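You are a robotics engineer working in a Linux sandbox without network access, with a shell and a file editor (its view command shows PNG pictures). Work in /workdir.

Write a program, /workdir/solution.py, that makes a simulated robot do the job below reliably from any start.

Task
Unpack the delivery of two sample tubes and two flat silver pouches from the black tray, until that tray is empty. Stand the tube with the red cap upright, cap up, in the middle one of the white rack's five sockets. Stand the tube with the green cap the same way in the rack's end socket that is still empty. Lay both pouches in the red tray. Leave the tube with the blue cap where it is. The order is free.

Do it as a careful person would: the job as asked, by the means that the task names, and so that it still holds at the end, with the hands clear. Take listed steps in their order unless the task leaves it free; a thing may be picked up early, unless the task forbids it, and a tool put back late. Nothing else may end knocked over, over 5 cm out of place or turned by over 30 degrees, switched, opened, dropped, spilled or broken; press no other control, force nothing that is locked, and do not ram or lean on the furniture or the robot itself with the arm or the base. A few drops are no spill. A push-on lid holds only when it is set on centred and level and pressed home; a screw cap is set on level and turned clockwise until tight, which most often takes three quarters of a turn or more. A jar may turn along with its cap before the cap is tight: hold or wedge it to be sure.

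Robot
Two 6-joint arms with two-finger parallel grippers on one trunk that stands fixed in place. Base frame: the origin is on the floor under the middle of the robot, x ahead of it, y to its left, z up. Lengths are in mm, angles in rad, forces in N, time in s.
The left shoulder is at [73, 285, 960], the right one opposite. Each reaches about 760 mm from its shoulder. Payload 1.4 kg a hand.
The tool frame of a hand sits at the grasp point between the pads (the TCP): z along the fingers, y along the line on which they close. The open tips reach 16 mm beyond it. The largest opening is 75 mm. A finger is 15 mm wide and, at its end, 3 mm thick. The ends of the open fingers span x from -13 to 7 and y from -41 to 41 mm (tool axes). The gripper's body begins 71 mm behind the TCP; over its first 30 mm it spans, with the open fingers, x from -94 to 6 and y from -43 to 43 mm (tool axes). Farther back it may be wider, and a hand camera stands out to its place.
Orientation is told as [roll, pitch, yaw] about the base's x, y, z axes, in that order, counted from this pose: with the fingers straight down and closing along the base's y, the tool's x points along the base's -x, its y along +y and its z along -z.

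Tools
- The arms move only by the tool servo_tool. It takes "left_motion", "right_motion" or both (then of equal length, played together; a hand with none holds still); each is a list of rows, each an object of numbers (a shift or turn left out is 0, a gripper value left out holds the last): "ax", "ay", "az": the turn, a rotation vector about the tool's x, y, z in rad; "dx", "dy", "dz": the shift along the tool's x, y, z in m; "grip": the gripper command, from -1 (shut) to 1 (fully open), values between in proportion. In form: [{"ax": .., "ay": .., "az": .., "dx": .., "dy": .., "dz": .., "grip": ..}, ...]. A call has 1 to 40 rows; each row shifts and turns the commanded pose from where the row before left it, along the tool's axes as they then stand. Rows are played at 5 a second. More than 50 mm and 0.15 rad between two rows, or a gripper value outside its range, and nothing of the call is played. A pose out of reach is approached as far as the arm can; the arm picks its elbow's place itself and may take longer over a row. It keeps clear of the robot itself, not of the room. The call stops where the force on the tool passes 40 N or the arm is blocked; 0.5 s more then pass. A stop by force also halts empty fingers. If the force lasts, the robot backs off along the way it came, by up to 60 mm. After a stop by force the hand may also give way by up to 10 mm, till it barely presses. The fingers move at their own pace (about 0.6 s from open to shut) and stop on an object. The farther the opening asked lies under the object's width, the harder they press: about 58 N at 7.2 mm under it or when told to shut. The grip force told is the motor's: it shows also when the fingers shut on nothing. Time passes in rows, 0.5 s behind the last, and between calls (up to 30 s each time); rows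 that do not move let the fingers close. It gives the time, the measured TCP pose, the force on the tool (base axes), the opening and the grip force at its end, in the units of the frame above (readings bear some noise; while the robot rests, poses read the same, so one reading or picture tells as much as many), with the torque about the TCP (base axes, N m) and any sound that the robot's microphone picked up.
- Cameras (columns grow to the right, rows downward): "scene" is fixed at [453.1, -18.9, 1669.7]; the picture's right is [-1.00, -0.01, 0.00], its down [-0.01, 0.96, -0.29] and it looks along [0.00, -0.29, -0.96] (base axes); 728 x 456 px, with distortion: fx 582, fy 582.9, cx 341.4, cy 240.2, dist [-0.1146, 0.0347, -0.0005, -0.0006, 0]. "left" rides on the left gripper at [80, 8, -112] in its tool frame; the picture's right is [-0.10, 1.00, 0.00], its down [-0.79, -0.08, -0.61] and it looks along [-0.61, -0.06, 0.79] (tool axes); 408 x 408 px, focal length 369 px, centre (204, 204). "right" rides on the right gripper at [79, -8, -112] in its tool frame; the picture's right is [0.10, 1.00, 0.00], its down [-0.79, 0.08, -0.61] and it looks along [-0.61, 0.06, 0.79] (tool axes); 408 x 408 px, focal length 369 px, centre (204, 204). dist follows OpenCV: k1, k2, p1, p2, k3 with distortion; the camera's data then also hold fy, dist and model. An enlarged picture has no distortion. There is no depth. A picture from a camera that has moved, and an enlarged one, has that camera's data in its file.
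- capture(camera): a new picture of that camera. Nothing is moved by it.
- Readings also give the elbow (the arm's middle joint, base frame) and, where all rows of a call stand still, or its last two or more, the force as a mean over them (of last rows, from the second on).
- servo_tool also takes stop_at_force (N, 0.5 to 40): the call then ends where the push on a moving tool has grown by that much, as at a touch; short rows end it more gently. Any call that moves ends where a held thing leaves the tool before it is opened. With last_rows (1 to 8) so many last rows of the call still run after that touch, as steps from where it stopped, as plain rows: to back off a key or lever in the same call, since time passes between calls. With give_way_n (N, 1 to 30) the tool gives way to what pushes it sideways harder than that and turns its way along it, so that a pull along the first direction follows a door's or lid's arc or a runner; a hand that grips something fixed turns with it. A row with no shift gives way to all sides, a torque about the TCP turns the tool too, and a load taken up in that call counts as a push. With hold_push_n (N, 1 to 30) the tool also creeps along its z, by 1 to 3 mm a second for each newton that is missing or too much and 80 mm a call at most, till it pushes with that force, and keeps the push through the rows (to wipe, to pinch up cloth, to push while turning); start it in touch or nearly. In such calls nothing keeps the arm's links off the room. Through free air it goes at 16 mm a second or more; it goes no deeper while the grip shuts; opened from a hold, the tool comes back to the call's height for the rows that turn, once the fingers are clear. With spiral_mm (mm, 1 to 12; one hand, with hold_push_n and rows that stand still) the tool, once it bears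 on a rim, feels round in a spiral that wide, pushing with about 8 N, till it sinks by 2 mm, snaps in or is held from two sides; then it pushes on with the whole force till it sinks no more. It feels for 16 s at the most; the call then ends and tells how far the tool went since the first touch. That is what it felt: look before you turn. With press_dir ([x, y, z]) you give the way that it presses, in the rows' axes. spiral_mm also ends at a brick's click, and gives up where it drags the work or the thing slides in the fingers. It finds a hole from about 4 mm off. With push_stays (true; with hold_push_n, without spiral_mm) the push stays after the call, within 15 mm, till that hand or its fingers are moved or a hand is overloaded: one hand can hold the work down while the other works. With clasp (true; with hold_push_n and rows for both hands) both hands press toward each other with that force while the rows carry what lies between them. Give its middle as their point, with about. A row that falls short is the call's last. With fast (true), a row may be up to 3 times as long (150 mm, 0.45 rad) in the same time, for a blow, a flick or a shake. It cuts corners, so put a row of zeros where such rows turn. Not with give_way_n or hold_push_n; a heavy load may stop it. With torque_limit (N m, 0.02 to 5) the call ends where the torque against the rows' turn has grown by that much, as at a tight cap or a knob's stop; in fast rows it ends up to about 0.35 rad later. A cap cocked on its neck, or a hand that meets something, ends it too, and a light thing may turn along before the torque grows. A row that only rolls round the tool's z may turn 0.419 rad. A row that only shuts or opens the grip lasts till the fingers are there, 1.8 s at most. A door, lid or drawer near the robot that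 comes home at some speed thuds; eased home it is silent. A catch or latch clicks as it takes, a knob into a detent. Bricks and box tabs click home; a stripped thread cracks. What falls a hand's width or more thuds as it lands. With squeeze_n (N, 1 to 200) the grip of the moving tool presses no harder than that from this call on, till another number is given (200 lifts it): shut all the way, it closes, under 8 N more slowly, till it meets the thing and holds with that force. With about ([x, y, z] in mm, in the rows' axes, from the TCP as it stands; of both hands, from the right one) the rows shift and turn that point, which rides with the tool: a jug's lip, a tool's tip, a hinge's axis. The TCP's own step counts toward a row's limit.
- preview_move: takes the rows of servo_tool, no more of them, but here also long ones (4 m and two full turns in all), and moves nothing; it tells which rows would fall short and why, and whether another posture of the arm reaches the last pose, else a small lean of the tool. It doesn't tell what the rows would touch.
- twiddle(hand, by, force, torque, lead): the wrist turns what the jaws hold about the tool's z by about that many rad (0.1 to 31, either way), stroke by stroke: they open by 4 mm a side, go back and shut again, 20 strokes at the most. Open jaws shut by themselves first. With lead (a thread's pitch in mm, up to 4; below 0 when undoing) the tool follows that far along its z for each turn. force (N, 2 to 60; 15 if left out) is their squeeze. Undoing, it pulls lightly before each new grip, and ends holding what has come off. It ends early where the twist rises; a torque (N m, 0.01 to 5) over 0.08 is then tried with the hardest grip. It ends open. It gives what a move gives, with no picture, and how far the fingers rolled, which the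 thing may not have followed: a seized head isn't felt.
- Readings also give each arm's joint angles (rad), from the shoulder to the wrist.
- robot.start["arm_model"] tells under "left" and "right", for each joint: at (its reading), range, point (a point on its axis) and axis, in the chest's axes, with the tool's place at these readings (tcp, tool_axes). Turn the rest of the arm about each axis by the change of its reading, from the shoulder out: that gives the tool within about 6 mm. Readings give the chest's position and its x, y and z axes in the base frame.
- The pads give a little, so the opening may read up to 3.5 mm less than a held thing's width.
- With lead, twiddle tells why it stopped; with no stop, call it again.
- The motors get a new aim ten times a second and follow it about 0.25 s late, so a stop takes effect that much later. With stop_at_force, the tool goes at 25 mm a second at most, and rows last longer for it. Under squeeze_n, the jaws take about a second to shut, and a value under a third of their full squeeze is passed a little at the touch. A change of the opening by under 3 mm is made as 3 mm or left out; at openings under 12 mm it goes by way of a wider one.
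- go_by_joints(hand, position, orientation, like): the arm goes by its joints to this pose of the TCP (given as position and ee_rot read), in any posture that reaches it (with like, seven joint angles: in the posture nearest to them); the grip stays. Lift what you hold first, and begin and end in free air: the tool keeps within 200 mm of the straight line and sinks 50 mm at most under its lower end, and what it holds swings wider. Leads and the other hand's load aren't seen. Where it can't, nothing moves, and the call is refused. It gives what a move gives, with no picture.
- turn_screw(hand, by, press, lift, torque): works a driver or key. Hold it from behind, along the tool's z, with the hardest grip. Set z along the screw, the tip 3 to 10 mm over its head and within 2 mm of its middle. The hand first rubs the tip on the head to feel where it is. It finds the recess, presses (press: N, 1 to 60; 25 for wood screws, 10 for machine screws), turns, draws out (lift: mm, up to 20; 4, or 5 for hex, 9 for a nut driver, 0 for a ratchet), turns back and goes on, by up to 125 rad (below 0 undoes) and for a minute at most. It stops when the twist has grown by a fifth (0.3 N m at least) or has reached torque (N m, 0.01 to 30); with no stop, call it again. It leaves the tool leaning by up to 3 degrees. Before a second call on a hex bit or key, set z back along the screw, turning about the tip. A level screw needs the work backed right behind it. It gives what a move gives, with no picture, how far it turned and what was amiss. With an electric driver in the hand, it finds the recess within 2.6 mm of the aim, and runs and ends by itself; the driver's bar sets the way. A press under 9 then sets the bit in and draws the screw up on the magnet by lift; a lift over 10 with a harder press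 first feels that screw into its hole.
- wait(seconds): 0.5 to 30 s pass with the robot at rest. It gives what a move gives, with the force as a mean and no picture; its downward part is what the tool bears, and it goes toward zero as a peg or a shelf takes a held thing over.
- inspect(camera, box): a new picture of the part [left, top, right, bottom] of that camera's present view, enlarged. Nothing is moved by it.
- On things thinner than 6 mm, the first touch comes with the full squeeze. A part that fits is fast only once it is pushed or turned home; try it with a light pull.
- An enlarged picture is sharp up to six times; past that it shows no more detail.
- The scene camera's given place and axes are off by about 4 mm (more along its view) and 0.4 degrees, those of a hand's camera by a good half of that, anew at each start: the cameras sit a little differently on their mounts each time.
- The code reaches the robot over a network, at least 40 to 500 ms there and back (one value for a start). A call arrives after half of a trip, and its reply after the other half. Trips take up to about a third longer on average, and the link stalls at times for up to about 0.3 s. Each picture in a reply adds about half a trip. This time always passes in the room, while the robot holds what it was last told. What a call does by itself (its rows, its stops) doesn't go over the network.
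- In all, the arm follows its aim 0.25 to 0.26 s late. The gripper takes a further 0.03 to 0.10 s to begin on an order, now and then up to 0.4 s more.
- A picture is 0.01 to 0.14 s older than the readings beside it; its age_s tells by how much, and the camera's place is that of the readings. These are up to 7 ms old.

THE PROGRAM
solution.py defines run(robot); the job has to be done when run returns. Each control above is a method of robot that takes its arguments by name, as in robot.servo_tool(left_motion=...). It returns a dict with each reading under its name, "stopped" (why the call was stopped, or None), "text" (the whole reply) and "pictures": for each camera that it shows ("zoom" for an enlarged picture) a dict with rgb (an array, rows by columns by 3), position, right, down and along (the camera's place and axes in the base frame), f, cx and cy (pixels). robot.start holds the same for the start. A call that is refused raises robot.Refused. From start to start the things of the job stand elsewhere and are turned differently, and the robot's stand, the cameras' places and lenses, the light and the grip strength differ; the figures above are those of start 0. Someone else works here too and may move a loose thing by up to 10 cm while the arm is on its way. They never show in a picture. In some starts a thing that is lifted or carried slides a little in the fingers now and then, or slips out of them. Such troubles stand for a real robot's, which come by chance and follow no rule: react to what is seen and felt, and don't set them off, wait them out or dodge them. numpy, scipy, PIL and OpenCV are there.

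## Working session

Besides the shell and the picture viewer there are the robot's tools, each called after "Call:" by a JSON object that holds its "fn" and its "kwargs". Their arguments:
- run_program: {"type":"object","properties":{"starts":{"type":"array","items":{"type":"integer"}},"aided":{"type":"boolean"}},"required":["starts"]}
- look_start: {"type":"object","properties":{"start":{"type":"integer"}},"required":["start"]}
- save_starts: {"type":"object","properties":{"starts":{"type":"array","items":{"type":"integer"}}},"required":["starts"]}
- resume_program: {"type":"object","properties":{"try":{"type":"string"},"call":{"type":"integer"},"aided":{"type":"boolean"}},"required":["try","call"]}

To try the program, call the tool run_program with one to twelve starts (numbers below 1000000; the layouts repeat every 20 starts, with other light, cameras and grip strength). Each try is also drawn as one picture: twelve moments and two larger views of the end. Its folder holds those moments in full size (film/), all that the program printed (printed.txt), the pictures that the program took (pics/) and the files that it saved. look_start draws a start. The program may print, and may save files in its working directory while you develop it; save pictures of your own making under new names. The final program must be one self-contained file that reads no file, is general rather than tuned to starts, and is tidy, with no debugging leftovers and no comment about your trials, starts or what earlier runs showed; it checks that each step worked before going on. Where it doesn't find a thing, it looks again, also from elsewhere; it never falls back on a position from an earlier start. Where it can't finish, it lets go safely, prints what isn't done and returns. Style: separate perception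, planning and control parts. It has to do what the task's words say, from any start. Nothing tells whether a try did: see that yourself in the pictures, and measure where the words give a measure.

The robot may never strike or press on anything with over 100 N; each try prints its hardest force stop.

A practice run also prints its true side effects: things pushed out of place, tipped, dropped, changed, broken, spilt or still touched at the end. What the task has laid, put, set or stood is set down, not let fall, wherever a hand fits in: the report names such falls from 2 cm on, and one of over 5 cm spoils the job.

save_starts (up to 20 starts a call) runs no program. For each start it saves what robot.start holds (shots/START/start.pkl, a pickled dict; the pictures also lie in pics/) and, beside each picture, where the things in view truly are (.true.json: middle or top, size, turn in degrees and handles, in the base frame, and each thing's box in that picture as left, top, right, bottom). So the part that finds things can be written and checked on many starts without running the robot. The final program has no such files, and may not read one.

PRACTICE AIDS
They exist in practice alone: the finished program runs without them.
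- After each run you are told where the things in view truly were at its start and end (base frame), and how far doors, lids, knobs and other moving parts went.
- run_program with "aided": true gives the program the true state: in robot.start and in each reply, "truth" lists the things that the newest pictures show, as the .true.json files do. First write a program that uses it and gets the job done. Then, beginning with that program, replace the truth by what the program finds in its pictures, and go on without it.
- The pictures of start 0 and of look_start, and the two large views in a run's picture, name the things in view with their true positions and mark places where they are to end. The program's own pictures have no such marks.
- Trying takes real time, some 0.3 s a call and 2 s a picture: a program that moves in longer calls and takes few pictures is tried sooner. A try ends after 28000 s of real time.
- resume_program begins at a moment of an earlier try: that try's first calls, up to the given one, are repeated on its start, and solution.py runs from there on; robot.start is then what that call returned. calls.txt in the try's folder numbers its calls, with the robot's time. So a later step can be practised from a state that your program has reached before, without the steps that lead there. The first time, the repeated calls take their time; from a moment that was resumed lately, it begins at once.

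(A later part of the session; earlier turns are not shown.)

```bash
cd /workdir && cat src/2_things.py
```

```text
# ----------------------------------------------------------------------------
# Perception: tubes, pouches and the hand's true pose
# ----------------------------------------------------------------------------

def cap_blobs(view, colour, z, hidden=None):
    """Places on level z of the patches that may be a cap of this colour, likeliest first."""
    mask = view.coloured(colour) & (view.usable > 0)
    if hidden is not None:
        mask &= ~hidden
    mask = cv2.morphologyEx(mask.astype(np.uint8), cv2.MORPH_OPEN, np.ones((3, 3), np.uint8))
    _, _, stats, centres = cv2.connectedComponentsWithStats(mask)
    blobs = []
    for (_, _, width, height, area), centre in zip(stats[1:], centres[1:] + 0.5):
        point = view.on_level(centre, z)
        size = 2 * CAP_RADIUS * view.focal[0] / view.pose.inner(point)[2]
        fullness = area / (np.pi / 4 * size ** 2)
        if 0.25 < fullness < 2.6 and max(width, height) < 2.2 * size and area > 0.4 * width * height:
            blobs.append((abs(np.log(fullness)), point))
    return [point for _, point in sorted(blobs, key=lambda b: b[0])]


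def fit_standing_tube(view, colour, foot, rise=1.0):
    """The pose of a tube that stands near foot, and the share of its cap's outline that fits."""
    to_camera = view.pose.inverse()
    size = CAP_RADIUS * view.focal[0] / view.pose.inner(foot + UP * CAP_MIDDLE)[2]
    fit = fit_shapes(view, [CAPS[colour]], lambda x: [to_camera * Pose(x)], foot,
                     spread(10, 10, rise), (max(4, int(size / 2)), 4, 3, 3))
    return Pose(fit.x), (fit.shares[0] if fit.sought[0] > 20 else 0.0)


def learn_filling(view, tube):
    axis = tube.outer([[0, 0, z] for z in range(12, 42, 2)])
    pixels = view.project(axis)
    seen = view.sees(pixels)
    pixels = pixels[seen] if seen.any() else pixels
    view.learn_channel("filling", np.median(view.sample(view.rgb, pixels[None])[0], axis=0))


def fit_held_tube(view, colour, tool, held, fresh=False):
    """The pose in the hand of a tube last known at held; None if its cap isn't there.

    Unless the grip is fresh, the last pose is kept where the picture doesn't speak against it.
    """
    to_camera = view.pose.inverse() * tool
    cap = held.outer(UP * CAP_MIDDLE)
    across = np.cross([0, 1, 0], held.axis)

    def in_hand(x):
        turned = turn(x[3] * across + [0, x[4], 0]) @ held.R
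        middle = cap + x[0] * across + [0, x[1], 0] + x[2] * held.axis
        return Pose(middle - turned @ UP * CAP_MIDDLE, turned)

    def attempt(shapes, covariance, reaches, guess):
        learn_filling(view, tool * in_hand(guess))
        return fit_shapes(view, shapes, lambda x: [to_camera * in_hand(x)] * len(shapes),
                          np.zeros(5), covariance, reaches, guess)

    whole = [CAPS[colour], FILLING_SIDES, FILLING_END]
    same = attempt(whole, spread(0.05, 0.05, 0.05, 0.03 * DEG, 0.03 * DEG), (3,), np.zeros(5))
    if not fresh and same.shares[0] > 0.75 and same.shares[2] > 0.6:
        return held
    for slide in ((1.5, 1.5, 1.5) if fresh else (0.5, 1.0, 4.0), (6.0, 3.0, 8.0)):
        centred = attempt(whole[:1], spread(*slide, 0.1 * DEG, 0.1 * DEG), (24, 16, 10, 5, 3), np.zeros(5))
        if centred.shares[0] > 0.65:
            break
    if centred.shares[0] < 0.45:
        note("cap lost", shares=centred.shares, x=centred.x)
        return None
    fits = [attempt(whole, spread(*slide, 2 * DEG, 10 * DEG), (8, 5, 3, 3),
                    centred.x + [0, 0, 0, 0, pitch * DEG]) for pitch in (0, -5, 5, -10, 10, -16, 16, -24, 24)]
    best = max(fits, key=lambda fit: fit.shares.sum() - 0.5 * abs(fit.x[4]))
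    note("refit", same=same.shares, best=best.shares, x=best.x[:3], r=best.x[3:] / DEG)
    if best.shares[2] > max(0.6, same.shares[2] + (-0.1 if fresh else 0.3)):
        return in_hand(best.x)
    return held if same.shares[0] > 0.75 else in_hand(centred.x)


def pouch_pattern(x, y):
    depth = inset(x, y, *POUCH_HALF)
    return (depth > 0), (depth < -1) & (depth > -12)


def silver(view, plan):
    """Evidence, from -1 to 1, that a spot of the plan shows foil or label."""
    red, green, blue = cv2.split(np.log(plan.redraw(view.rgb) + 8))
    bright = np.percentile(green[plan.seen], 90)
    grey = np.minimum(blue - red + 0.14, blue - green + 0.11)
    lettering = (blue - red > 0.5) & (blue - green > 0.45)
    evidence = np.clip(np.minimum(4 * (green - bright + 0.7), 20 * grey), -1, 1)
    evidence[lettering] = 1
    size = int(7 / plan.step) | 1
    return cv2.morphologyEx(evidence, cv2.MORPH_CLOSE, np.ones((size, size), np.uint8))


def find_pouches(view, z, region, hidden=None, most=2):
    """Poses (x along the length) of the pouches that lie on level z, with their scores."""
    plan = Plan(view, z, region, 2.5)
    if hidden is not None:
        plan.seen &= plan.redraw(hidden) < 0.5
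    if plan.seen.sum() < 100:
        return []
    evidence = silver(view, plan)
    pouches = []
    for _ in range(most):
        score, pose = plan.best_match(evidence, pouch_pattern, 100, np.arange(-90, 90, 3) * DEG)
        local = pose.inner(np.stack([plan.x, plan.y, np.full_like(plan.x, z)], -1))
        depth = inset(local[..., 0], local[..., 1], *POUCH_HALF)
        covered = (evidence[(depth > 0) & plan.seen] > 0).sum() * plan.step ** 2 / (4 * POUCH_HALF.prod())
        if covered < 0.3:
            break
        pouches.append((pose, covered, score))
        evidence[depth > -4] = -0.3
    return pouches


def mask_own_fingers(view, opening):
    """Strike the gripper out of a hand camera's picture."""
    w, scale = opening, view.usable.shape[1] / 408
    parts = [[(218 - 1.32 * w, 138 - 0.09 * w), (216 - 1.38 * w, 320), (80 - 2.2 * w, 320),
              (100 - 2.0 * w, 268 - 0.2 * w), (168 - 1.41 * w, 200 - 0.3 * w),
              (203 - 1.32 * w, 135 - 0.09 * w)],
             [(204 + 1.3 * w, 138 + 0.1 * w), (198 + 1.25 * w, 190), (196 + 1.3 * w, 380),
              (340 + 2.0 * w, 380), (322 + 1.5 * w, 285), (250 + 1.4 * w, 198 + 0.05 * w),
              (219 + 1.32 * w, 137 + 0.12 * w)],
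             [(0, 305), (330 - 1.5 * w, 318), (335 - 1.5 * w, 358), (408, 365), (408, 408), (0, 408)]]
    for part in parts:
        cv2.fillPoly(view.usable, [(np.array(part) * scale).astype(np.int32)], 0)


class HandError:
    """How the hand's true pose differs from its reading.

    x holds a shift in the base frame, and a shift and a turn in the tool's frame.
    """

    def __init__(self):
        self.x = np.zeros(9)
        self.covariance = spread(6, 6, 8, 4, 4, 4, *[3 * DEG] * 3)
        self.seen_at = None

    def true(self, read, x=None):
        x = self.x if x is None else x
        return (read * Pose(x[3:6], turn(x[6:9]))).shifted(x[:3])

    def read(self, true):
        return true.shifted(-self.x[:3]) * Pose(self.x[3:6], turn(self.x[6:9])).inverse()

    def loosened(self, read):
        """The covariance after the arm has gone on to this pose."""
        if self.seen_at is None:
            return self.covariance
        way = min(np.linalg.norm(read.p - self.seen_at.p), 300)
        angle = min(read.angle_to(self.seen_at), 1.5)
        shift, rotation = 0.4 + 0.008 * way + 2 * angle, (0.1 + 0.001 * way + 0.8 * angle) * DEG
        return self.covariance + spread(*[shift] * 3, 0.1, 0.1, 0.1, *[rotation] * 3)

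    def update(self, view, read, mount, fixtures, free):
        """Learn from the fixtures' edges in a hand picture.

        Gives each fixture's refitted pose, the share of its visible outline that fits, and
        the count of outline points in view.
        """
        names = list(fixtures)
        covariance = np.zeros((9 + 3 * len(names),) * 2)
        covariance[:9, :9] = self.loosened(read)
        covariance[9:, 9:] = spread(*[1.0, 1.0, 0.3 * DEG] * len(names))
        mean = np.r_[self.x, np.zeros(3 * len(names))]

        def poses(x):
            return [Pose.flat(*(fixtures[n].p + [dx, dy, 0]), fixtures[n].yaw + dyaw)
                    for n, (dx, dy, dyaw) in zip(names, x[9:].reshape(-1, 3))]

        def place(x):
            to_camera = (self.true(read, x) * mount).inverse()
            return [to_camera * pose for pose in poses(x)]

        def attempt(guess, reaches):
            return fit_shapes(view, [FIXTURES[n] for n in names], place, mean, covariance,
                              reaches, guess, [free[n] for n in names])

        def merit(fit):
            return fit.matched.sum() - 0.4 * fit.sought.sum()

        if self.seen_at is None:
            guesses = self.rough_guesses(view, names, place, mean)
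        else:
            guesses = [mean + np.eye(len(mean))[i] * s for i in range(3) for s in (-4, 4)]
        fits = [attempt(mean, (5, 3, 3)), attempt(mean, (12, 8, 5, 3, 3))]
        if self.seen_at is None or max(f.matched.sum() / max(f.sought.sum(), 1) for f in fits) < 0.7:
            fits += [attempt(guess, (10, 6, 4, 3, 3)) for guess in guesses]
        fit = max(fits, key=merit)
        good = fit.matched.sum() > max(25, 0.5 * fit.sought.sum())
        if good:
            self.x, self.covariance, self.seen_at = fit.x[:9], fit.covariance[:9, :9], read
        return good, {n: found for n, found in zip(names, zip(poses(fit.x), fit.shares, fit.sought))}

    @staticmethod
    def rough_guesses(view, names, place, mean):
        """The errors, out of a coarse grid, under which the fixtures' outlines fit best."""
        blurred = [cv2.GaussianBlur(view.channel(FIXTURES[n].channel), (0, 0), 5) for n in names]
        outlines = [FIXTURES[n].edges(local.inner(np.zeros(3))) for n, local in zip(names, place(mean))]
        scored = []
        angles = np.arange(-6, 6.1, 2) * DEG
        for roll in angles:
            for pitch in np.arange(-9, 9.1, 1.5) * DEG:
                for yaw in angles:
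                    x = mean.copy()
                    x[6:9] = roll, pitch, yaw
                    score = 0.0
                    for image, local, (points, normals, _) in zip(blurred, place(x), outlines):
                        pixels = view.pixels(local.outer([points - 3 * normals, points + 3 * normals]))
                        inner, outer = view.sample(image, pixels)
                        score += np.clip(inner - outer, -0.3, 0.3)[view.sees(pixels).all(0)].sum()
                    scored.append((score, x))
        guesses = [x for _, x in sorted(scored, key=lambda s: -s[0])[:6]]
        sideways = [np.eye(len(mean))[i] * s for i in (0, 1) for s in (-10, 10)]
        return guesses + [x + shift for x in [mean] + guesses[:2] for shift in sideways]
```

```bash
cd /workdir && cat src/3_plan.py src/4_control.py
```

```text
# ----------------------------------------------------------------------------
# Planning
# ----------------------------------------------------------------------------

FINGERTIPS = np.array([-3.0, 0.0, 16.0])
FULL_OPENING = 75.0


def hand_pose(point, heading, tilt, roll=0.0):
    """The hand at a point, its fingers leaning from straight down by tilt toward heading."""
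    return Pose(np.array(point, float),
                turn(UP * heading) @ turn([0, -tilt, 0]) @ FINGERS_DOWN @ turn(UP * roll))


class Reach:
    """The kinematics of one arm."""
    LIMIT_MARGIN, LEAST_ELBOW, EASY_ELBOW = 0.07, 0.45, 0.8

    def __init__(self, start, side):
        model = start["arm_model"][side]
        chest = Pose(np.array(start["chest position"], float), np.array(start["chest axes"], float).T)
        self.joints = [i for i, axis in enumerate(model["axis"]) if np.linalg.norm(axis) > 0.5]
        self.home = np.array(model["at"])[self.joints]
        self.points = chest.outer(np.array(model["point"])[self.joints])
        self.axes = unit(np.array(model["axis"])[self.joints] @ chest.R.T)
        self.tool = chest * Pose(np.array(model["tcp"], float),
                                 turn(turn_vector(np.array(model["tool_axes"], float).T)))
        self.limits = np.array(model["range"])[self.joints] + [self.LIMIT_MARGIN, -self.LIMIT_MARGIN]
        self.limits[2, 0] = self.LEAST_ELBOW
        self.shoulder = self.points[0]

    def outward(self, point):
        return bearing(point - self.shoulder)

    def forward(self, angles):
        """The tool's pose and the Jacobian."""
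        link, points, axes = Pose(np.zeros(3)), [], []
        for point, axis, angle in zip(self.points, self.axes, angles - self.home):
            points.append(link.outer(point))
            axes.append(link.R @ axis)
            turned = turn(axis * angle)
            link = link * Pose(point - turned @ point, turned)
        tool, axes = link * self.tool, np.array(axes)
        return tool, np.vstack([np.cross(axes, tool.p - np.array(points)).T, axes.T])

    def solve(self, pose, angles=None):
        """Joint angles that reach the pose well within the limits, or None."""
        angles = np.clip(self.home if angles is None else angles, *self.limits.T)
        scale, last = np.array([1, 1, 1, 200, 200, 200]), np.inf
        for _ in range(40):
            tool, jacobian = self.forward(angles)
            error = np.r_[pose.p - tool.p, turn_vector(pose.R @ tool.R.T)] * scale
            size = np.linalg.norm(error)
            if size < 0.3:
                return angles
            if abs(last - size) < 0.01:
                break
            jacobian, last = jacobian * scale[:, None], size
            step = np.linalg.solve(jacobian.T @ jacobian + 25 * np.eye(6), jacobian.T @ error)
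            angles = np.clip(angles + step * min(1, 0.5 / np.abs(step).max()), *self.limits.T)
        return None

    def between(self, start, end):
        """Poses from start to end, 20 mm or less apart, with all joints turning evenly."""
        first = self.solve(start)
        last = self.solve(end)
        if first is None or last is None:
            return None
        steps = 2 + int(np.abs(last - first).max() / 0.03)
        inner = [self.forward(angles)[0] for angles in np.linspace(first, last, steps)[1:-1]]
        return [start] + inner + [end]

    def comfortable(self, pose):
        """Whether the pose is reached with room to spare for corrections."""
        angles = self.solve(pose)
        return (angles is not None and angles[2] > self.EASY_ELBOW
                and np.minimum(angles - self.limits[:, 0], self.limits[:, 1] - angles).min() > 0.06)


def hand_spheres(opening):
    """Balls (x, y, z, radius in the tool's frame) that together cover the hand."""
    finger = [(-8, 2, 13, 3), (2, 2, 13, 3), (-3, 2, 1, 8), (-6, 4, -14, 10), (-12, 6, -32, 14),
              (-24, 6, -52, 20)]
    fingers = [(x, side * (opening / 2 + y), z, radius) for x, y, z, radius in finger for side in (-1, 1)]
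    body = [(x, y, -90, 22) for x in (-76, -44, -12) for y in (-34, 0, 34)]
    camera_and_wrist = [(84, -8, -120, 26), (45, -4, -125, 16), (-44, 0, -135, 40), (-60, 0, -180, 55),
                        (-44, 0, -240, 45)]
    return np.array(fingers + body + camera_and_wrist, float)


def tube_spheres(tube):
    return np.array([[*tube.outer(UP * z), CAP_RADIUS] for z in np.linspace(10, TUBE_LENGTH - 8, 7)])


class Room:
    """What the hand and its load have to keep clear of."""

    def __init__(self, bench, fixtures, tubes):
        self.bench, self.fixtures = bench, fixtures
        self.balls = np.vstack([np.zeros((0, 4))] + [tube_spheres(tube) for tube in tubes])

    def gap(self, pose, spheres):
        """The least distance between anything and balls that ride with this pose."""
        centres = pose.outer(spheres[:, :3])
        distances = [centres[:, 2] - self.bench]
        distances += [FIXTURES[name].distance(at.inner(centres)) for name, at in self.fixtures.items()]
        distances += [np.linalg.norm(centres - ball[:3], axis=1) - ball[3] for ball in self.balls]
        return float((np.min(distances, axis=0) - spheres[:, 3]).min())

    def way_gap(self, poses, spheres):
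        gaps = []
        for a, b in zip(poses, poses[1:]):
            steps = 2 + int(np.linalg.norm(b.p - a.p) / 10 + a.angle_to(b) / 0.08)
            gaps += [self.gap(a.toward(b, share), spheres) for share in np.linspace(0, 1, steps)]
        return min(gaps)


HEADING_OFFSETS = np.array([0, -12, 12, -25, 25, -40, 40, -55, 55, -75, 75]) * DEG
TUBE_OPENING, CAP_DEPTH = 50.0, 6.0


def hand_on_tube(foot, heading, tilt):
    """The hand round the cap of an upright tube."""
    hand = hand_pose(foot + UP * CAP_MIDDLE, heading, tilt)
    return hand.shifted(hand.axis * CAP_DEPTH)


def hand_for_upright(held, foot, heading):
    """The hand that holds its tube upright with the foot at this place."""
    hand = hand_pose(foot, heading, 0.0)
    turned = swing(hand.R @ held.axis, UP) @ hand.R
    return Pose(foot - turned @ held.p, turned)


def hand_on_spot(spot, heading, tilt):
    """The hand with both fingertips level with a spot, one on either side of it."""
    hand = hand_pose(spot, heading, tilt)
    return hand.shifted(-hand.R @ FINGERTIPS + UP * 5 * abs(np.sin(tilt)))


class Planner:
    """Chooses hand poses that the arm reaches and that touch nothing else."""

    def __init__(self, reach, error):
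        self.reach, self.error = reach, error

    def reaches(self, *poses):
        return all(self.reach.comfortable(self.error.read(pose)) for pose in poses)

    def upright_heading(self, room, hand_at, foot, rise):
        """A heading with which hand_at(foot, heading) can come down from rise above, or None."""
        for least_gap in (10, 3):
            for heading in self.reach.outward(foot) + HEADING_OFFSETS:
                hand = hand_at(foot, heading)
                above = hand.shifted(UP * rise)
                if (room.way_gap([above, hand], hand_spheres(TUBE_OPENING)) > least_gap
                        and self.reaches(above, hand)):
                    return heading
        return None

    def tube_grasp(self, room, foot, goal):
        """Heading and tilt with which a standing tube can be taken and stood at goal."""
        for tilt in np.arange(16, 47, 3) * DEG:
            def hand_at(place, heading):
                return hand_on_tube(place, heading, tilt)
            if self.upright_heading(room, hand_at, goal, 55) is not None:
                heading = self.upright_heading(room, hand_at, foot, 55)
                if heading is not None:
                    return heading, tilt
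        return None

    def pinch(self, room, pouch, opening):
        """Heading and tilt for pinching a pouch, best with the fingers closing along it."""
        outward = self.reach.outward(pouch.p)
        headings = [outward + wrap(pouch.yaw + angle - outward, np.pi) for angle in (np.pi / 2, 0)]
        headings = [h for h in headings if abs(h - outward) < 70 * DEG] + list(outward + HEADING_OFFSETS)
        for heading in headings:
            for tilt in np.arange(4, 45, 2) * DEG:
                hand = hand_on_spot(pouch.p, heading, tilt)
                above = hand.shifted(UP * 70)
                if (room.way_gap([above, hand.shifted(UP * 4)], hand_spheres(opening)) > 3
                        and self.reaches(hand, above)):
                    return heading, tilt
        return None

    def laying(self, room, spot, headings, tilt, opening):
        """The hand that lays its pouch on a spot, with one of the headings and nearly this tilt."""
        choices = []
        for heading in headings:
            for new_tilt in np.arange(-20, 45, 4) * DEG:
                hand = hand_on_spot(spot, heading, new_tilt)
                overhang = hand.outer(hand_spheres(opening)[:, :3])[:, 1].max() - spot[1]
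                choices.append((abs(new_tilt - tilt) / DEG + 0.5 * max(overhang - 70, 0), hand))
        for _, hand in sorted(choices, key=lambda c: c[0]):
            above = hand.shifted(UP * 110)
            if (room.way_gap([above, hand.shifted(UP * 10)], hand_spheres(opening)) > 10
                    and self.reaches(hand, above)):
                return hand
        return None

    def raised(self, pose, z):
        """The pose at another height, leaning outward as far as the arm needs for that."""
        outward = self.reach.outward(pose.p)
        for angle in np.arange(0, 45, 5) * DEG:
            leaning = Pose(pose.at_height(z).p, turn(level(outward - np.pi / 2) * angle) @ pose.R)
            if self.reach.solve(self.error.read(leaning)) is not None:
                return leaning
        return None

    def leg(self, start, end):
        """Closely spaced poses from start to end, along a way that the arm can follow."""
        poses = self.reach.between(self.error.read(start), self.error.read(end))
        return [self.error.true(pose) for pose in poses] if poses else [start, end]

    def way(self, room, start, end, spheres):
        """Legs from start to end that rise as far as needed to keep clear."""
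        needed = min(room.gap(start, spheres), room.gap(end, spheres), 14) - 2
        best = [self.leg(start, end)]
        widest = room.way_gap(best[0], spheres)
        for z in max(start.p[2], end.p[2]) + np.arange(0, 130, 15):
            stops = [start, self.raised(start, z), self.raised(end, z), end]
            if widest >= needed or None in stops:
                break
            legs = [self.leg(a, b) for a, b in zip(stops, stops[1:]) if np.linalg.norm(b.p - a.p) > 1]
            gap = min(room.way_gap(leg, spheres) for leg in legs)
            if gap > widest:
                best, widest = legs, gap
        return best
# ----------------------------------------------------------------------------
# Control
# ----------------------------------------------------------------------------

class Trouble(Exception):
    """A step didn't work out."""


class Arm:
    """Moves one hand through true poses and keeps track of the commanded one."""

    def __init__(self, robot, side):
        self.robot, self.side = robot, side
        self.reply = robot.start
        self.reach = Reach(robot.start, side)
        self.error = HandError()
        self.aim = self.reading
        self.asked_opening = self.opening

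    def _value(self, name):
        return self.reply[f"{self.side}_{name}"]

    @property
    def reading(self):
        roll, pitch, yaw = self._value("ee_rot")
        return Pose(np.array(self._value("position"), float),
                    turn(UP * yaw) @ turn([0, pitch, 0]) @ turn([roll, 0, 0]) @ FINGERS_DOWN)

    @property
    def pose(self):
        return self.error.true(self.reading)

    @property
    def target(self):
        return self.error.true(self.aim)

    @property
    def opening(self):
        return float(self._value("gripper_width"))

    @property
    def grip_force(self):
        return float(self._value("grasp_force"))

    def play(self, aims, openings=None, **options):
        """Command a row for each aim; gives the reason if the robot stopped early."""
        for first in range(0, len(aims), 40):
            rows, before = [], self.aim
            for i, aim in enumerate(aims[first:first + 40], first):
                step = before.inverse() * aim
                values = np.r_[step.p / 1000, turn_vector(step.R)]
                rows.append(dict(zip(("dx", "dy", "dz", "ax", "ay", "az"), map(float, values))))
                if openings is not None:
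                    self.asked_opening = float(np.clip(openings[i], 0, FULL_OPENING))
                    rows[-1]["grip"] = 2 * self.asked_opening / FULL_OPENING - 1
                before = aim
            self.reply = self.robot.servo_tool(**{f"{self.side}_motion": rows}, **options)
            self.aim = self.reading if self.reply["stopped"] else before
            if self.reply["stopped"]:
                return self.reply["stopped"]
            if "out of reach" in self.reply["text"]:
                self.aim = self.reading
                return "out of reach"
        return None

    def follow(self, legs, pace=30.0, opening=None, **options):
        """Go along each leg, a list of poses, by about pace mm a row, and come to rest."""
        aims = []
        for leg in legs:
            poses = [aims[-1] if aims else self.aim] + [self.error.read(pose) for pose in leg]
            marks = np.cumsum([0] + [max(np.linalg.norm(b.p - a.p) / pace, a.angle_to(b) / 0.1, 1e-6)
                                     for a, b in zip(poses, poses[1:])])
            rows = int(np.ceil(marks[-1] + 0.5))
            shares = np.arange(1, rows + 1) / rows
            shares -= 0.35 * np.sin(2 * np.pi * shares) / (2 * np.pi)
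            for place in np.interp(shares * marks[-1], marks, np.arange(len(poses))):
                before = min(int(place), len(poses) - 2)
                aims.append(poses[before].toward(poses[before + 1], place - before))
        aims.append(aims[-1])
        return self.play(aims, None if opening is None else [opening] * len(aims), **options)

    def move(self, *poses, **options):
        """Go through the poses in straight lines."""
        return self.follow([[pose] for pose in poses], **options)

    def led(self, pose):
        """The command that brings the hand to this pose if it goes on trailing as it does now."""
        here, target = self.pose, self.target
        return Pose(pose.p + target.p - here.p, target.R @ here.R.T @ pose.R)

    def grip(self, opening, rows=3, **options):
        openings = np.linspace(self.asked_opening, opening, rows + 1)[1:]
        return self.play([self.aim] * (rows + 1), list(openings) + [opening], **options)
```

```bash
cd /workdir && cat src/5_job.py; cat dev/p5.py dev/which.py dev/debug.py
```

```text
# ----------------------------------------------------------------------------
# The job
# ----------------------------------------------------------------------------

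def note(*items, **named):
    pass


class Lookout:
    """Takes the pictures and keeps the places of the things."""

    def __init__(self, robot, arm):
        self.robot, self.arm = robot, arm
        self.mount = arm.reading.inverse() * View(robot.start["pictures"][arm.side]).pose
        x, y, z = arm.reach.shoulder
        self.region = (x + 200, y - 600), (x + 820, y + 450)
        self.heights = z + np.arange(-300, -40, 30)
        self.bench, self.fixtures, self.tubes, self.pouches = None, {}, {}, []

    def scene(self):
        return View(self.robot.capture(camera="scene")["pictures"]["scene"])

    def room(self, without=None):
        return Room(self.bench, self.fixtures, [t for c, t in self.tubes.items() if c != without])

    def floor_under(self, point):
        for name, pose in self.fixtures.items():
            if inset(*pose.inner(point)[:2], *FIXTURES[name].half) > 0:
                return self.bench + FIXTURES[name].FLOOR
        return self.bench

    def socket(self, number):
        """The middle of a socket's floor, counted from the middle one away from the blue tube."""
        rack = self.fixtures["rack"]
        side = -np.sign(rack.inner(self.tubes["blue"].p)[0])
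        return rack.outer([side * number * RACK.PITCH, 0, RACK.FLOOR])

    def covered(self, view, names, margin=3):
        mask = np.zeros(view.usable.shape, bool)
        for name in names:
            if name in self.fixtures:
                mask |= view.silhouette(self.fixtures[name].outer(FIXTURES[name].hull), margin)
        return mask

    def survey(self):
        view = self.scene()
        first = self.bench is None
        if first:
            self.bench = find_bench(view, self.region, self.heights)
        found = {n: find_fixture(view, s, self.bench, self.region) for n, s in FIXTURES.items()}
        self.fixtures = {n: pose for n, pose in found.items() if pose}
        if first:
            self.bench, self.fixtures = refine_bench(view, self.fixtures)
        self.tubes = {}
        for colour in CAPS:
            tube = self.standing_tube(view, colour)
            if tube:
                self.tubes[colour] = tube
        self.pouches = find_pouches(view, self.bench + 12, self.region, self.covered(view, ["rack"]))
        note("survey", bench=self.bench, fixtures=self.fixtures)
        note("      ", tubes={c: t.p for c, t in self.tubes.items()}, pouches=self.pouches)

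    def standing_tube(self, view, colour):
        hidden = self.covered(view, ["red tray"]) if colour == "red" else None
        for cap in cap_blobs(view, colour, self.bench + 4 + CAP_MIDDLE, hidden)[:3]:
            tube, share = fit_standing_tube(view, colour, np.r_[cap[:2], self.floor_under(cap)])
            note("   cap", colour, tube=tube.p, share=share)
            if share > 0.6:
                return tube
        return None

    def glance(self, carried=None):
        """A hand picture, with its camera's pose corrected by the fixtures that it shows."""
        view = View(self.robot.capture(camera=self.arm.side)["pictures"][self.arm.side])
        mask_own_fingers(view, self.arm.opening)
        read = view.pose * self.mount.inverse()
        view.pose = self.arm.error.true(read) * self.mount
        clear = np.ones(view.usable.shape, bool)
        for tube in self.tubes.values():
            clear &= ~view.silhouette(tube.outer(TUBE.hull), 4)
        if carried is not None:
            clear &= ~view.silhouette((self.arm.error.true(read) * carried).outer(TUBE.hull), 4)
        free = {n: clear if n == "rack" else clear & ~self.covered(view, ["rack"]) for n in self.fixtures}
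        good, seen = self.arm.error.update(view, read, self.mount, self.fixtures, free)
        view.pose = self.arm.error.true(read) * self.mount
        note("glance", good=good, x=self.arm.error.x[:6], r=self.arm.error.x[6:] / DEG,
             seen={n: (round(s[1], 2), int(s[2])) for n, s in seen.items()})
        return view, self.arm.error.true(read), seen


class Job:
    SOCKETS = {"green": 2, "red": 0}

    def __init__(self, robot):
        self.robot = robot
        self.arm, self.idle = Arm(robot, "right"), Arm(robot, "left")
        self.lookout = Lookout(robot, self.arm)
        self.planner = Planner(self.arm.reach, self.arm.error)

    def folded(self, arm, heading, radius, rise):
        return hand_pose(arm.reach.shoulder + level(heading) * radius + UP * rise, heading, 8 * DEG)

    def go(self, *poses, **options):
        stop = self.arm.move(*poses, **options)
        if stop:
            raise Trouble(stop)

    def travel(self, goal, load=None, **options):
        spheres = hand_spheres(self.arm.asked_opening)
        if load is not None:
            spheres = np.vstack([spheres, load])
        for _ in range(5):
            stop = self.arm.follow(self.planner.way(self.lookout.room(), self.arm.target, goal, spheres), **options)
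            if not stop:
                return
            if "left the tool" not in stop:
                break
        raise Trouble(stop)

    def park(self):
        pose = self.folded(self.arm, -50 * DEG, 225, 70)
        if self.lookout.bench is None:
            self.go(pose, pace=34, opening=FULL_OPENING)
        else:
            self.travel(pose, pace=34, opening=FULL_OPENING)

    def prepare(self):
        if self.idle.pose.p[1] < 150:
            self.idle.move(self.folded(self.idle, -65 * DEG, 240, 90))
        self.park()
        self.lookout.survey()
        rack = self.lookout.fixtures["rack"]
        heading = self.arm.reach.outward(rack.p)
        self.go(hand_pose(rack.p - level(heading) * 90 + UP * 180, heading, 12 * DEG))
        self.lookout.glance()

    def see_standing(self, colour):
        view, tool, _ = self.lookout.glance()
        tube = self.lookout.standing_tube(view, colour)
        if tube is None:
            raise Trouble(f"the {colour} tube isn't where it stood")
        shift = apart(tube.p, self.lookout.tubes[colour].p)
        self.lookout.tubes[colour] = tube
        if shift > 12:
            raise Trouble(f"the {colour} tube has been moved")
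        return tube

    def take_tube(self, colour, goal):
        arm, lookout = self.arm, self.lookout
        tube = lookout.tubes[colour]
        plan = self.planner.tube_grasp(lookout.room(without=colour), tube.p, goal)
        if plan is None:
            raise Trouble(f"no way to grip the {colour} tube")
        heading, tilt = plan
        note("plan", heading=heading / DEG, tilt=tilt / DEG)
        self.travel(hand_on_tube(tube.p + UP * 50 - level(heading) * 25, heading, tilt), opening=FULL_OPENING)
        grasp = hand_on_tube(self.see_standing(colour).p, heading, tilt)
        self.go(grasp.shifted(UP * 35), grasp.shifted(UP * 6), pace=15, opening=TUBE_OPENING)
        grasp = hand_on_tube(self.see_standing(colour).p, heading, tilt)
        self.go(arm.led(grasp.shifted(UP * 1.5)), pace=8)
        tube = lookout.tubes.pop(colour)
        arm.grip(0, squeeze_n=25)
        if not 16 < arm.opening < 26:
            raise Trouble(f"the fingers missed the {colour} tube")
        held, _ = self.see_held(colour, arm.pose.inverse() * tube, fresh=True)
        return held

    def see_held(self, colour, held, fresh=False):
        view, tool, seen = self.lookout.glance(held)
        held = fit_held_tube(view, colour, tool, held, fresh) if self.arm.opening > 15 else None
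        if held is None:
            raise Trouble(f"the {colour} tube has slipped out")
        note("held", held=held)
        return held, seen

    def see_socket(self, colour, held):
        """The tube's pose in the hand and the middle of its socket's mouth."""
        held, seen = self.see_held(colour, held)
        rack, share, count = seen["rack"]
        if share < 0.55:
            raise Trouble("the rack isn't where it stood")
        self.lookout.fixtures["rack"] = rack
        return held, self.lookout.socket(self.SOCKETS[colour]) + UP * SOCKET_DEPTH

    def insert_tube(self, colour, held):
        arm, lookout = self.arm, self.lookout
        mouth = lookout.socket(self.SOCKETS[colour]) + UP * SOCKET_DEPTH
        heading = self.planner.upright_heading(
            lookout.room(), lambda foot, h: hand_for_upright(held, foot, h), mouth - UP * SOCKET_DEPTH, 55)
        if heading is None:
            raise Trouble("no way to the socket")

        def over(height):
            return hand_for_upright(held, mouth + UP * height, heading)

        def foot():
            return (arm.pose * held).p - mouth

        aside = level(heading + np.sign(wrap(bearing(arm.pose.p - mouth) - heading)) * 145 * DEG) * 45
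        self.go(arm.target.shifted(UP * (mouth[2] + 22 - (arm.target * held).p[2])), pace=15)
        self.travel(over(22).shifted(aside), tube_spheres(held), pace=22)
        for attempt in range(5):
            held, mouth = self.see_socket(colour, held)
            self.go(over(30), over(7), pace=12)
            held, mouth = self.see_socket(colour, held)
            note("high", foot())
            self.go(arm.led(over(min(5, foot()[2] - 3))), pace=5)
            note("over", foot())
            if np.abs(foot()[:2]).max() < 1.8 + 0.3 * attempt:
                self.go(arm.led(over(-14)), pace=6)
                note("in", foot())
                if foot()[2] < -7:
                    break
            self.go(over(30), pace=10)
        else:
            raise Trouble("the tube won't go into its socket")
        self.go(arm.led(over(-SOCKET_DEPTH - 1)), pace=8)
        note("down", foot())
        socket = mouth - UP * SOCKET_DEPTH
        lookout.glance(held)
        arm.grip(TUBE_OPENING - 5, rows=4)
        self.go(arm.target.shifted(UP * 30), arm.target.shifted(UP * 60 - level(heading) * 15), pace=20)
        lookout.tubes[colour] = Pose(socket)
        self.see_standing(colour)

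    def insist(self, *poses, **options):
        """Move on though a soft load comes and goes between the pads."""
        for _ in range(6):
            stop = self.arm.move(*poses, **options)
            if not stop or "left the tool" not in stop:
                return stop
            poses = poses[-1:]
        return stop

    def see_pouch(self, pouch):
        view, _, _ = self.lookout.glance()
        found = find_pouches(view, pouch.p[2], around(pouch.p, 110), self.lookout.covered(view, ["rack"]), 1)
        note("pouch", was=pouch, found=found)
        return found[0][0] if found else None

    def take_pouch(self, pouch):
        arm, lookout = self.arm, self.lookout
        heading, tilt = self.planner.pinch(lookout.room(), pouch, P["w0"])
        if P.get("short"):
            heading, tilt = self.planner.pinch(lookout.room(), Pose.flat(*pouch.p, pouch.yaw + np.pi / 2), P["w0"])
        note("pinch", heading=heading / DEG, tilt=tilt / DEG)
        self.travel(hand_on_spot(pouch.p + UP * 100 - level(heading) * 50, heading, tilt), opening=FULL_OPENING)
        self.see_pouch(pouch)
        floor = np.r_[pouch.p[:2], lookout.floor_under(pouch.p)]

        def over(height):
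            return hand_on_spot(floor + UP * height, heading, tilt)

        def height():
            return arm.pose.p - over(0).p

        self.go(over(55), over(20), pace=15, opening=P["w0"])
        lookout.glance()
        pressing = arm.led(over(POUCH_THICKNESS - P["press"]))
        self.insist(pressing, pace=8)
        note("pressed", height())
        lookout.glance()
        for opening in (16, 12, 9, 6, 3):
            for _ in range(4):
                rows = max(1, int((arm.asked_opening - opening) / 8))
                if not arm.grip(opening, rows=rows, squeeze_n=200):
                    break
                arm.move(pressing)
            note("closed", height())
            if arm.grip_force > P["force"]:
                break
        lookout.glance()
        self.insist(over(110), pace=12)
        lookout.glance()
        lookout.scene()
        return wrap(heading - pouch.yaw), tilt

    def lay_pouch(self, twist, tilt, layer):
        arm, lookout = self.arm, self.lookout
        tray = lookout.fixtures["red tray"]
        spot = tray.p + UP * (Tray.FLOOR + P["lay"] + layer * POUCH_THICKNESS)
        hand = self.planner.laying(lookout.room(), spot, tray.yaw + twist + np.array([0, np.pi]), tilt, P["w0"])
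        note("lay", hand=hand)
        self.insist(arm.target.at_height(lookout.bench + 200), pace=20)
        self.insist(hand.at_height(lookout.bench + 200), pace=22)
        lookout.glance()
        lookout.scene()
        self.insist(hand.shifted(UP * 45), pace=15)
        lookout.glance()
        self.insist(arm.led(hand), pace=8)
        note("laid", arm.pose.p - hand.p)
        lookout.glance()
        arm.grip(P["w0"], rows=5)
        lookout.glance()
        self.insist(hand.shifted(UP * 110), pace=20)
        lookout.glance()

    def run(self):
        self.prepare()
        for colour, number in self.SOCKETS.items():
            try:
                self.insert_tube(colour, self.take_tube(colour, self.lookout.socket(number)))
            except Trouble as trouble:
                note("TROUBLE", trouble)
                print(trouble)
                self.lookout.scene()
                return
        self.park()
        self.lookout.survey()


def run(robot):
    Job(robot).run()


P = {}
def tubes(job):
    for colour, number in job.SOCKETS.items():
        job.insert_tube(colour, job.take_tube(colour, job.lookout.socket(number)))
def snap(job, tag):
    r = job.robot.capture(camera='right')
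    cv2.imwrite(f'x_{_state["n"]:03d}_{tag}.png', np.asarray(r['pictures']['right']['rgb'])[:, :, ::-1])
def orient(closing, theta, pitch, sign):
    """closing: bearing from outer finger to inner; theta: lean toward closing; sign: tool y = sign*closing; pitch: lean away from camera."""
    heading = closing - sign * np.pi / 2
    return turn(level(closing + np.pi / 2) * -theta) @ hand_pose(np.zeros(3), heading, pitch).R
def tip_pose(point, R, w, sign):
    """outer finger's inner tip edge at point (xy), lowest corner at point z"""
    tip = np.array([-3, -sign * w / 2, 16.])
    corners = np.array([[x, -sign * (w / 2 + t), 16.] for x in (-8, 2) for t in (0, 3)])
    p = point - R @ tip
    p[2] = point[2] - (corners @ R.T)[:, 2].min()
    return Pose(p, R)
def pick(job, closing, theta, point, w):
    best = None
    for sign in (1, -1):
        for pitch in sorted(np.arange(-46, 47, 2), key=abs):
            R = orient(closing, theta, pitch * DEG, sign); h = tip_pose(point, R, w, sign)
            if job.planner.reaches(h, h.shifted(UP * 70)):
                q = job.arm.reach.solve(job.arm.error.read(h))
                cost = abs(pitch) + 10 * abs(q[5])
                if best is None or cost < best[0]: best = (cost, R, sign, pitch)
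                break
    return best
def touch(job, pose_at):
    arm = job.arm
    job.travel(pose_at(60), opening=arm.asked_opening); job.lookout.glance()
    job.go(pose_at(40), pose_at(8), pace=12); job.go(arm.led(pose_at(-8)), pace=4)
    dz = arm.pose.p[2] - pose_at(0).p[2]; note('touch', dz=dz)
    job.go(pose_at(40), pace=15)
    return dz
def act(job, pose, w=None, **kw):
    for _ in range(5):
        s = job.arm.move(pose, opening=w, **kw)
        if not s or 'left the' not in s: return s
def close(job, pose_of_w, w0, w1, rows, **kw):
    arm = job.arm
    for _ in range(5):
        ws = np.linspace(w0, w1, rows + 1)[1:]
        s = arm.play([arm.error.read(pose_of_w(w)) for w in list(ws) + [w1]], list(ws) + [w1], **kw)
        if not s: return
        w0 = max(arm.opening, w1)

def tip_of(pose, w, sign): return pose.outer([-3, -sign * w / 2, 16.])
def zoom(job, point):
    c = View(job.robot.start['pictures']['scene']).project(point)
    job.robot.inspect(camera='scene', box=[int(v) for v in np.r_[c - 80, c + 80].clip(0, [728, 456, 728, 456])])

# axis deviation from short axis (deg), extra press, squeeze, opening
MODES = {
 0: [(0, 0, 10, 75), (90, 0, 10, 75)],
 1: [(0, 0, 6, 75), (30, 0, 10, 75)],
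 2: [(0, 5, 10, 75), (0, 0, 10, 75)],
 3: [(0, 0, 10, 62), (45, 0, 10, 75)],
 5: [(90, 0, 10, 75), (20, 0, 15, 75)],
 6: [(0, -2, 10, 75), (90, 4, 10, 75)],
}
def feel(job, over, low=-12):
    arm = job.arm; hs = [arm.pose.p[2]]; base = arm.led(over(arm.pose.p[2] - over(0).p[2]))
    for i in range(1, 12):
        act(job, base.shifted(UP * -3 * i), pace=4); hs.append(arm.pose.p[2])
        if i >= 2 and hs[-3] - hs[-1] < 2.2 and hs[-1] - over(0).p[2] < 14: break
    note('pressed', np.array(hs) - over(0).p[2])
def run(robot):
    st = which(robot)
    job = Job(robot); job.prepare(); arm, lk = job.arm, job.lookout
    tubes(job)
    for k, (pouch, _, _) in enumerate(sorted(lk.pouches, key=lambda p: p[0].p[0])):
        mode = MODES[st][k]; note('pinch', mode); w0 = mode[3]
        heading = -np.pi / 2 + wrap(pouch.yaw + np.pi / 2, np.pi) + mode[0] * DEG
        floor = np.r_[pouch.p[:2], lk.bench + 4]
        tilt = next((t for t in np.arange(0, 52, 2) * DEG if job.planner.reaches(hand_on_spot(floor, heading, t), hand_on_spot(floor + UP * 40, heading, t))), None)
        if tilt is None: note('mode none'); continue
        note('mode', tilt / DEG)
        over = lambda h: hand_on_spot(floor + UP * h, heading, tilt)
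        height = lambda: arm.pose.p - over(0).p
        job.travel(over(55), opening=w0); lk.glance()
        job.go(over(12), pace=10); feel(job, over)
        if mode[1]: act(job, arm.target.shifted(UP * -mode[1]), pace=4)
        base = arm.target; snap(job, 'press')
        close(job, lambda w: base, w0, 44, 5, squeeze_n=mode[2]); note('closed'); snap(job, 'w44')
        close(job, lambda w: base, 44, 14, 5); note('closed')
        close(job, lambda w: base, 14, 0, 2); note('closed', height()); snap(job, 'shut')
        act(job, over(50), pace=8); top = job.planner.raised(over(0), floor[2] + 130)
        job.travel(top, pace=12); job.travel(top.shifted([-30, 60, 0]), pace=25); job.travel(top, pace=25); note('closed'); snap(job, 'up')
        job.travel(over(50), pace=12); act(job, over(14), pace=8); feel(job, over); snap(job, 'down'); base = arm.target
        close(job, lambda w: base, arm.opening, w0, 10); snap(job, 'open')
        act(job, over(60), pace=12); snap(job, 'off')
    job.park(); zoom(job, lk.fixtures['black tray'].p - [0, 40, 0])
_CAMS = {0: [453, -19, 1670], 1: [613, -207, 1674], 2: [639, 86, 1974], 3: [434, -368, 1707], 4: [630, -484, 1657], 5: [433, -478, 1680], 6: [343, 21, 1881], 7: [445, -408, 1681], 8: [400, 33, 1653], 9: [547, 16, 1654], 10: [818, 82, 1846], 12: [592, 20, 1641], 13: [465, -469, 1686], 14: [331, 57, 1885], 15: [580, -273, 1684], 16: [649, 72, 1980], 17: [466, -424, 1673], 18: [565, -206, 2033], 19: [461, -338, 1709]}
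def which(robot):
    p = np.array(robot.start['pictures']['scene']['position'])
    return min(_CAMS, key=lambda k: np.linalg.norm(p - _CAMS[k]))


# ---- development logging (not part of the final file) ----
import pickle, time, traceback
np.set_printoptions(precision=1, suppress=True, linewidth=250)
_log = open('log.txt', 'w')
_state = {'clock': 0, 'n': 0}
def _fmt(v):
    if isinstance(v, Pose): return f'<{v.p} yaw{v.yaw/DEG:.1f} z{np.round(v.axis*57.3,1)}>'
    if isinstance(v, dict): return '{' + ', '.join(f'{k}:{_fmt(x)}' for k, x in v.items()) + '}'
    if isinstance(v, (list, tuple)): return '(' + ', '.join(_fmt(x) for x in v) + ')'
    if isinstance(v, (float, np.floating)): return f'{v:.2f}'
    if isinstance(v, np.ndarray) and v.size and np.abs(v).max() <= 1: return str(np.round(v, 2).tolist())
    return str(v)
def note(*items, **named):
    _log.write(f"[{_state['clock']:.0f}s #{_state['n']}] " + ' '.join([_fmt(i) for i in items] + [f'{k}={_fmt(v)}' for k, v in named.items()]) + '\n'); _log.flush()
_calls = []
_known = []
def _changes(truth):
    for t in truth:
        if 'centre' not in t or not any(k in t['name'] for k in ('suspension', 'pouch', 'tray', 'rack')) or 'socket' in t['name']: continue
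        key = np.r_[t['centre'], t.get('tilt', 0) or 0]
        if not any(n == t['name'] and np.abs(key - k).max() < 2.5 for n, k in _known):
            _known.append((t['name'], key))
            if _state['n'] > 3: note('      TRUE', t['name'], t['centre'], 'size', t.get('size'), 'yaw', t.get('yaw'), 'tilt', t.get('tilt'), t.get('foot_top_z'))
class _Spy:
    def __init__(self, robot): self._r = robot; self.start = robot.start; self.Refused = robot.Refused; self.truth = robot.start.get('truth'); _calls.append(('start', {}, robot.start))
    def __getattr__(self, name):
        f = getattr(self._r, name)
        def call(**kw):
            r = f(**kw); _state['n'] += 1; _state['clock'] = r.get('clock', _state['clock'])
            _calls.append((name, kw, r))
            if r.get('truth'):
                self.truth = r['truth']
                if name == 'capture': _changes(r['truth'])
            return r
        return call
_play = Arm.play
def _logged_play(self, aims, openings=None, **options):
    stop = _play(self, aims, openings, **options)
    t, p = self.target, self.pose
    note('   mv', self.side[0], len(aims), 'aim', t.p, 'off', p.p - t.p, 'tilt', lean(-p.axis) / DEG, 'F', np.array(self._value('wrist_force')), 'w', self.opening, 'g', self.grip_force, stop or '',
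         *[l[:90] for l in self.reply['text'].split('\n') if 'sound' in l or 'heard' in l])
    return stop
Arm.play = _logged_play
_run = run
def run(robot):
    try:
        _run(_Spy(robot))
    except Exception:
        note(traceback.format_exc()); raise
    finally:
        pickle.dump(_calls, open('calls.pkl', 'wb'))
```

```bash
cd /workdir && cat dev/lib.py dev/ends.py dev/mont.py dev/ps.sh dev/pl.sh; ls runs | tail -30; ls shots | head -30; ls runs/013_start0 runs/013_start0/pics | head -80
```

```text
import glob, os, pickle, json, sys, time
from PIL import Image
for _f in sorted(glob.glob('/workdir/src/*.py')): exec(compile(open(_f).read(),_f,'exec'))
np.set_printoptions(precision=2, suppress=True, linewidth=200)
def load(png):
    d=json.load(open(png[:-4]+'.json')); d['rgb']=np.array(Image.open(png).convert('RGB')); return d
def save(p,a): Image.fromarray(np.clip(a,0,255).astype('u1')).save(p)
NAMES={'tube rack':'rack','accessory tray':'black tray','tested tray':'red tray'}
def true_fix(st):
    return {NAMES[t['name']]:Pose.flat(*t['centre'][:2],740,t['yaw']*DEG) for t in json.load(open(f'/workdir/shots/{st}/pics/000_scene.true.json'))['things'] if t['name'] in NAMES}
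def start(st): return pickle.load(open(f'/workdir/shots/{st}/start.pkl','rb'))
STARTS=[i for i in range(20) if i!=11]
def overlay(view,items,s=2):
    im=cv2.resize(view.rgb.clip(0,255).astype('u1'),None,fx=s,fy=s,interpolation=cv2.INTER_CUBIC)
    for shape,pose in items:
        P=pose.outer(shape.edges(pose.inner(view.pose.p))[0])
        for u in view.project(P): cv2.circle(im,tuple((u*s-.5).round().astype(int).tolist()),1,(255,255,0),-1)
    return im
class Replay:
    """Feeds the recorded replies of a run back."""
    def __init__(self, run):
        self.calls = pickle.load(open(f'/workdir/runs/{run}/calls.pkl','rb')); self.start = self.calls[0][2]; self.i = 0
    def __getattr__(self, name):
        def call(**kw):
            self.i += 1; assert self.calls[self.i][0] == name, (self.i, name, self.calls[self.i][0]); return self.calls[self.i][2]
        return call
def glances(run):
    """Replays the looks of a run: yields (index, view, tool, seen, lookout, truth)."""
    r = Replay(run); arm = Arm(r,'right'); lk = Lookout(r,arm)
    for i,(name,kw,rep) in enumerate(r.calls):
        if i == 0: continue
        if name == 'capture':
            r.i = i-1
            if kw['camera']=='scene':
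                if lk.bench is None: lk.survey()
            else:
                v,tool,seen = lk.glance(); yield i,v,tool,seen,lk,rep.get('truth')
        elif 'right_position' in rep: arm.reply = rep
import sys,glob
exec(open('/workdir/dev/lib.py').read())
ims=[]
for run in sys.argv[1:]:
    f=sorted(glob.glob(f'/workdir/runs/{run}/pics/*_scene.png'))[-1]; v=View(load(f))
    c=pickle.load(open(f'/workdir/runs/{run}/calls.pkl','rb'))
    st=int(run.split('start')[1])%20; b=true_fix(st)['black tray'].p
    pl=Plan(v,750,((b[0]-190,b[1]-170),(b[0]+170,b[1]+500)),1.25)
    im=pl.redraw(np.asarray(load(f)['rgb'],np.float32))[::-1].copy().clip(0,255).astype('u1'); cv2.putText(im,run,(3,14),0,.5,(255,255,0)); ims.append(im)
save('/tmp/m.png',np.hstack(ims))
import sys
from PIL import Image, ImageDraw
out=sys.argv[1]; cols=int(sys.argv[2]); sc=float(sys.argv[3]); fs=sys.argv[4:]
ims=[Image.open(f).convert('RGB') for f in fs]
w=int(ims[0].width*sc); h=int(ims[0].height*sc)
W=Image.new('RGB',(w*cols,h*((len(ims)+cols-1)//cols)))
for k,(i,f) in enumerate(zip(ims,fs)):
    if abs(i.width/i.height-w/h)>.05 and i.width>i.height:
        m=int(i.height*w/h); i=i.crop(((i.width-m)//2,0,(i.width+m)//2,i.height))
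    i=i.resize((w,h),Image.LANCZOS)
    d=ImageDraw.Draw(i); d.text((3,3),'/'.join(f.split('/')[-3:]).replace('pics/','').replace('runs/','').replace('.png',''),fill=(255,255,0))
    W.paste(i,((k%cols)*w,(k//cols)*h))
W.save(out)
#!/bin/bash
for r in "$@"; do echo == $r; python3 - $r <<'P'
import sys,re
L=open(f'/workdir/runs/{sys.argv[1]}/log.txt').read().split('\n'); out=''; last=''; on=False
for l in L:
    b=l.split('] ',1)[-1].strip()
    if b.startswith('pinch'): on=True; out+='\n'
    if not on: continue
    if b.startswith('mv'):
        m=re.search(r'F \[(.*?)\] w (\S+) g (\S+)(.*)',b); last=f'w{float(m[2]):.0f} g{float(m[3]):.1f} Fz{m[1].replace(","," ").split()[-1]}'
        if m[4].strip(): out+=' !'+('LEFT' if 'left the' in m[4] else m[4].strip()[:40])
    elif b.startswith(('closed','pressed','laid')): out+=' | '+b+' '+last
    elif b.startswith('TRUE'): out+=' | '+re.sub(r'TRUE (\w+ )?(\w+) (\(.*?\)).*',r'T\2\3',b).replace('.00','')
    elif b.startswith(('pinch','touch','mode','TROUBLE','lay')): out+=' | '+b
print(re.sub(' +',' ',out))
P
done
#!/bin/bash
# short pouch log
sed -n '/pinch/,$p' runs/$1/log.txt | grep -a -v -E "glance|cap |survey|tubes=" | sed -e 's/stopped in row \([0-9]*\) (right hand): the held.*/LEFT\1/' -e 's/aim \[[^]]*\]//' -e 's/TRUE sample pouch/TP/' -e 's/yaw None tilt None//' | tr -s ' ' | cut -c1-${2:-130}
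008_start6
008_start9
009_start0
009_start1
009_start2
009_start5
009_start6
009_start9
010_start10
010_start2
010_start5
010_start6
011_start0
011_start1
011_start2
011_start3
011_start5
011_start6
012_start0
012_start1
012_start2
012_start3
012_start5
012_start6
013_start0
013_start1
013_start2
013_start3
013_start5
013_start6
0
1
10
12
13
14
15
16
17
18
19
2
3
4
5
6
7
8
9
runs/013_start0:
calls.pkl
calls.txt
film
film.png
log.txt
pics
printed.txt
solution.py
x_054_press.png
x_056_w44.png
x_059_shut.png
x_064_up.png
x_070_down.png
x_072_open.png
x_074_off.png
x_085_press.png
x_087_w44.png
x_090_shut.png
x_095_up.png
x_105_down.png
x_107_open.png
x_109_off.png

runs/013_start0/pics:
000_left.json
000_left.png
000_right.json
000_right.png
000_scene.json
000_scene.png
004_scene.json
004_scene.png
007_right.json
007_right.png
009_right.json
009_right.png
012_right.json
012_right.png
015_right.json
015_right.png
019_right.json
019_right.png
021_right.json
021_right.png
026_right.json
026_right.png
030_right.json
030_right.png
033_right.json
033_right.png
035_right.json
035_right.png
039_right.json
039_right.png
042_right.json
042_right.png
045_right.json
045_right.png
049_right.json
049_right.png
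053_right.json
053_right.png
056_right.json
056_right.png
067_right.json
067_right.png
069_right.json
069_right.png
073_right.json
073_right.png
079_right.json
079_right.png
087_right.json
087_right.png
090_right.json
090_right.png
092_right.json
092_right.png
095_right.json
```

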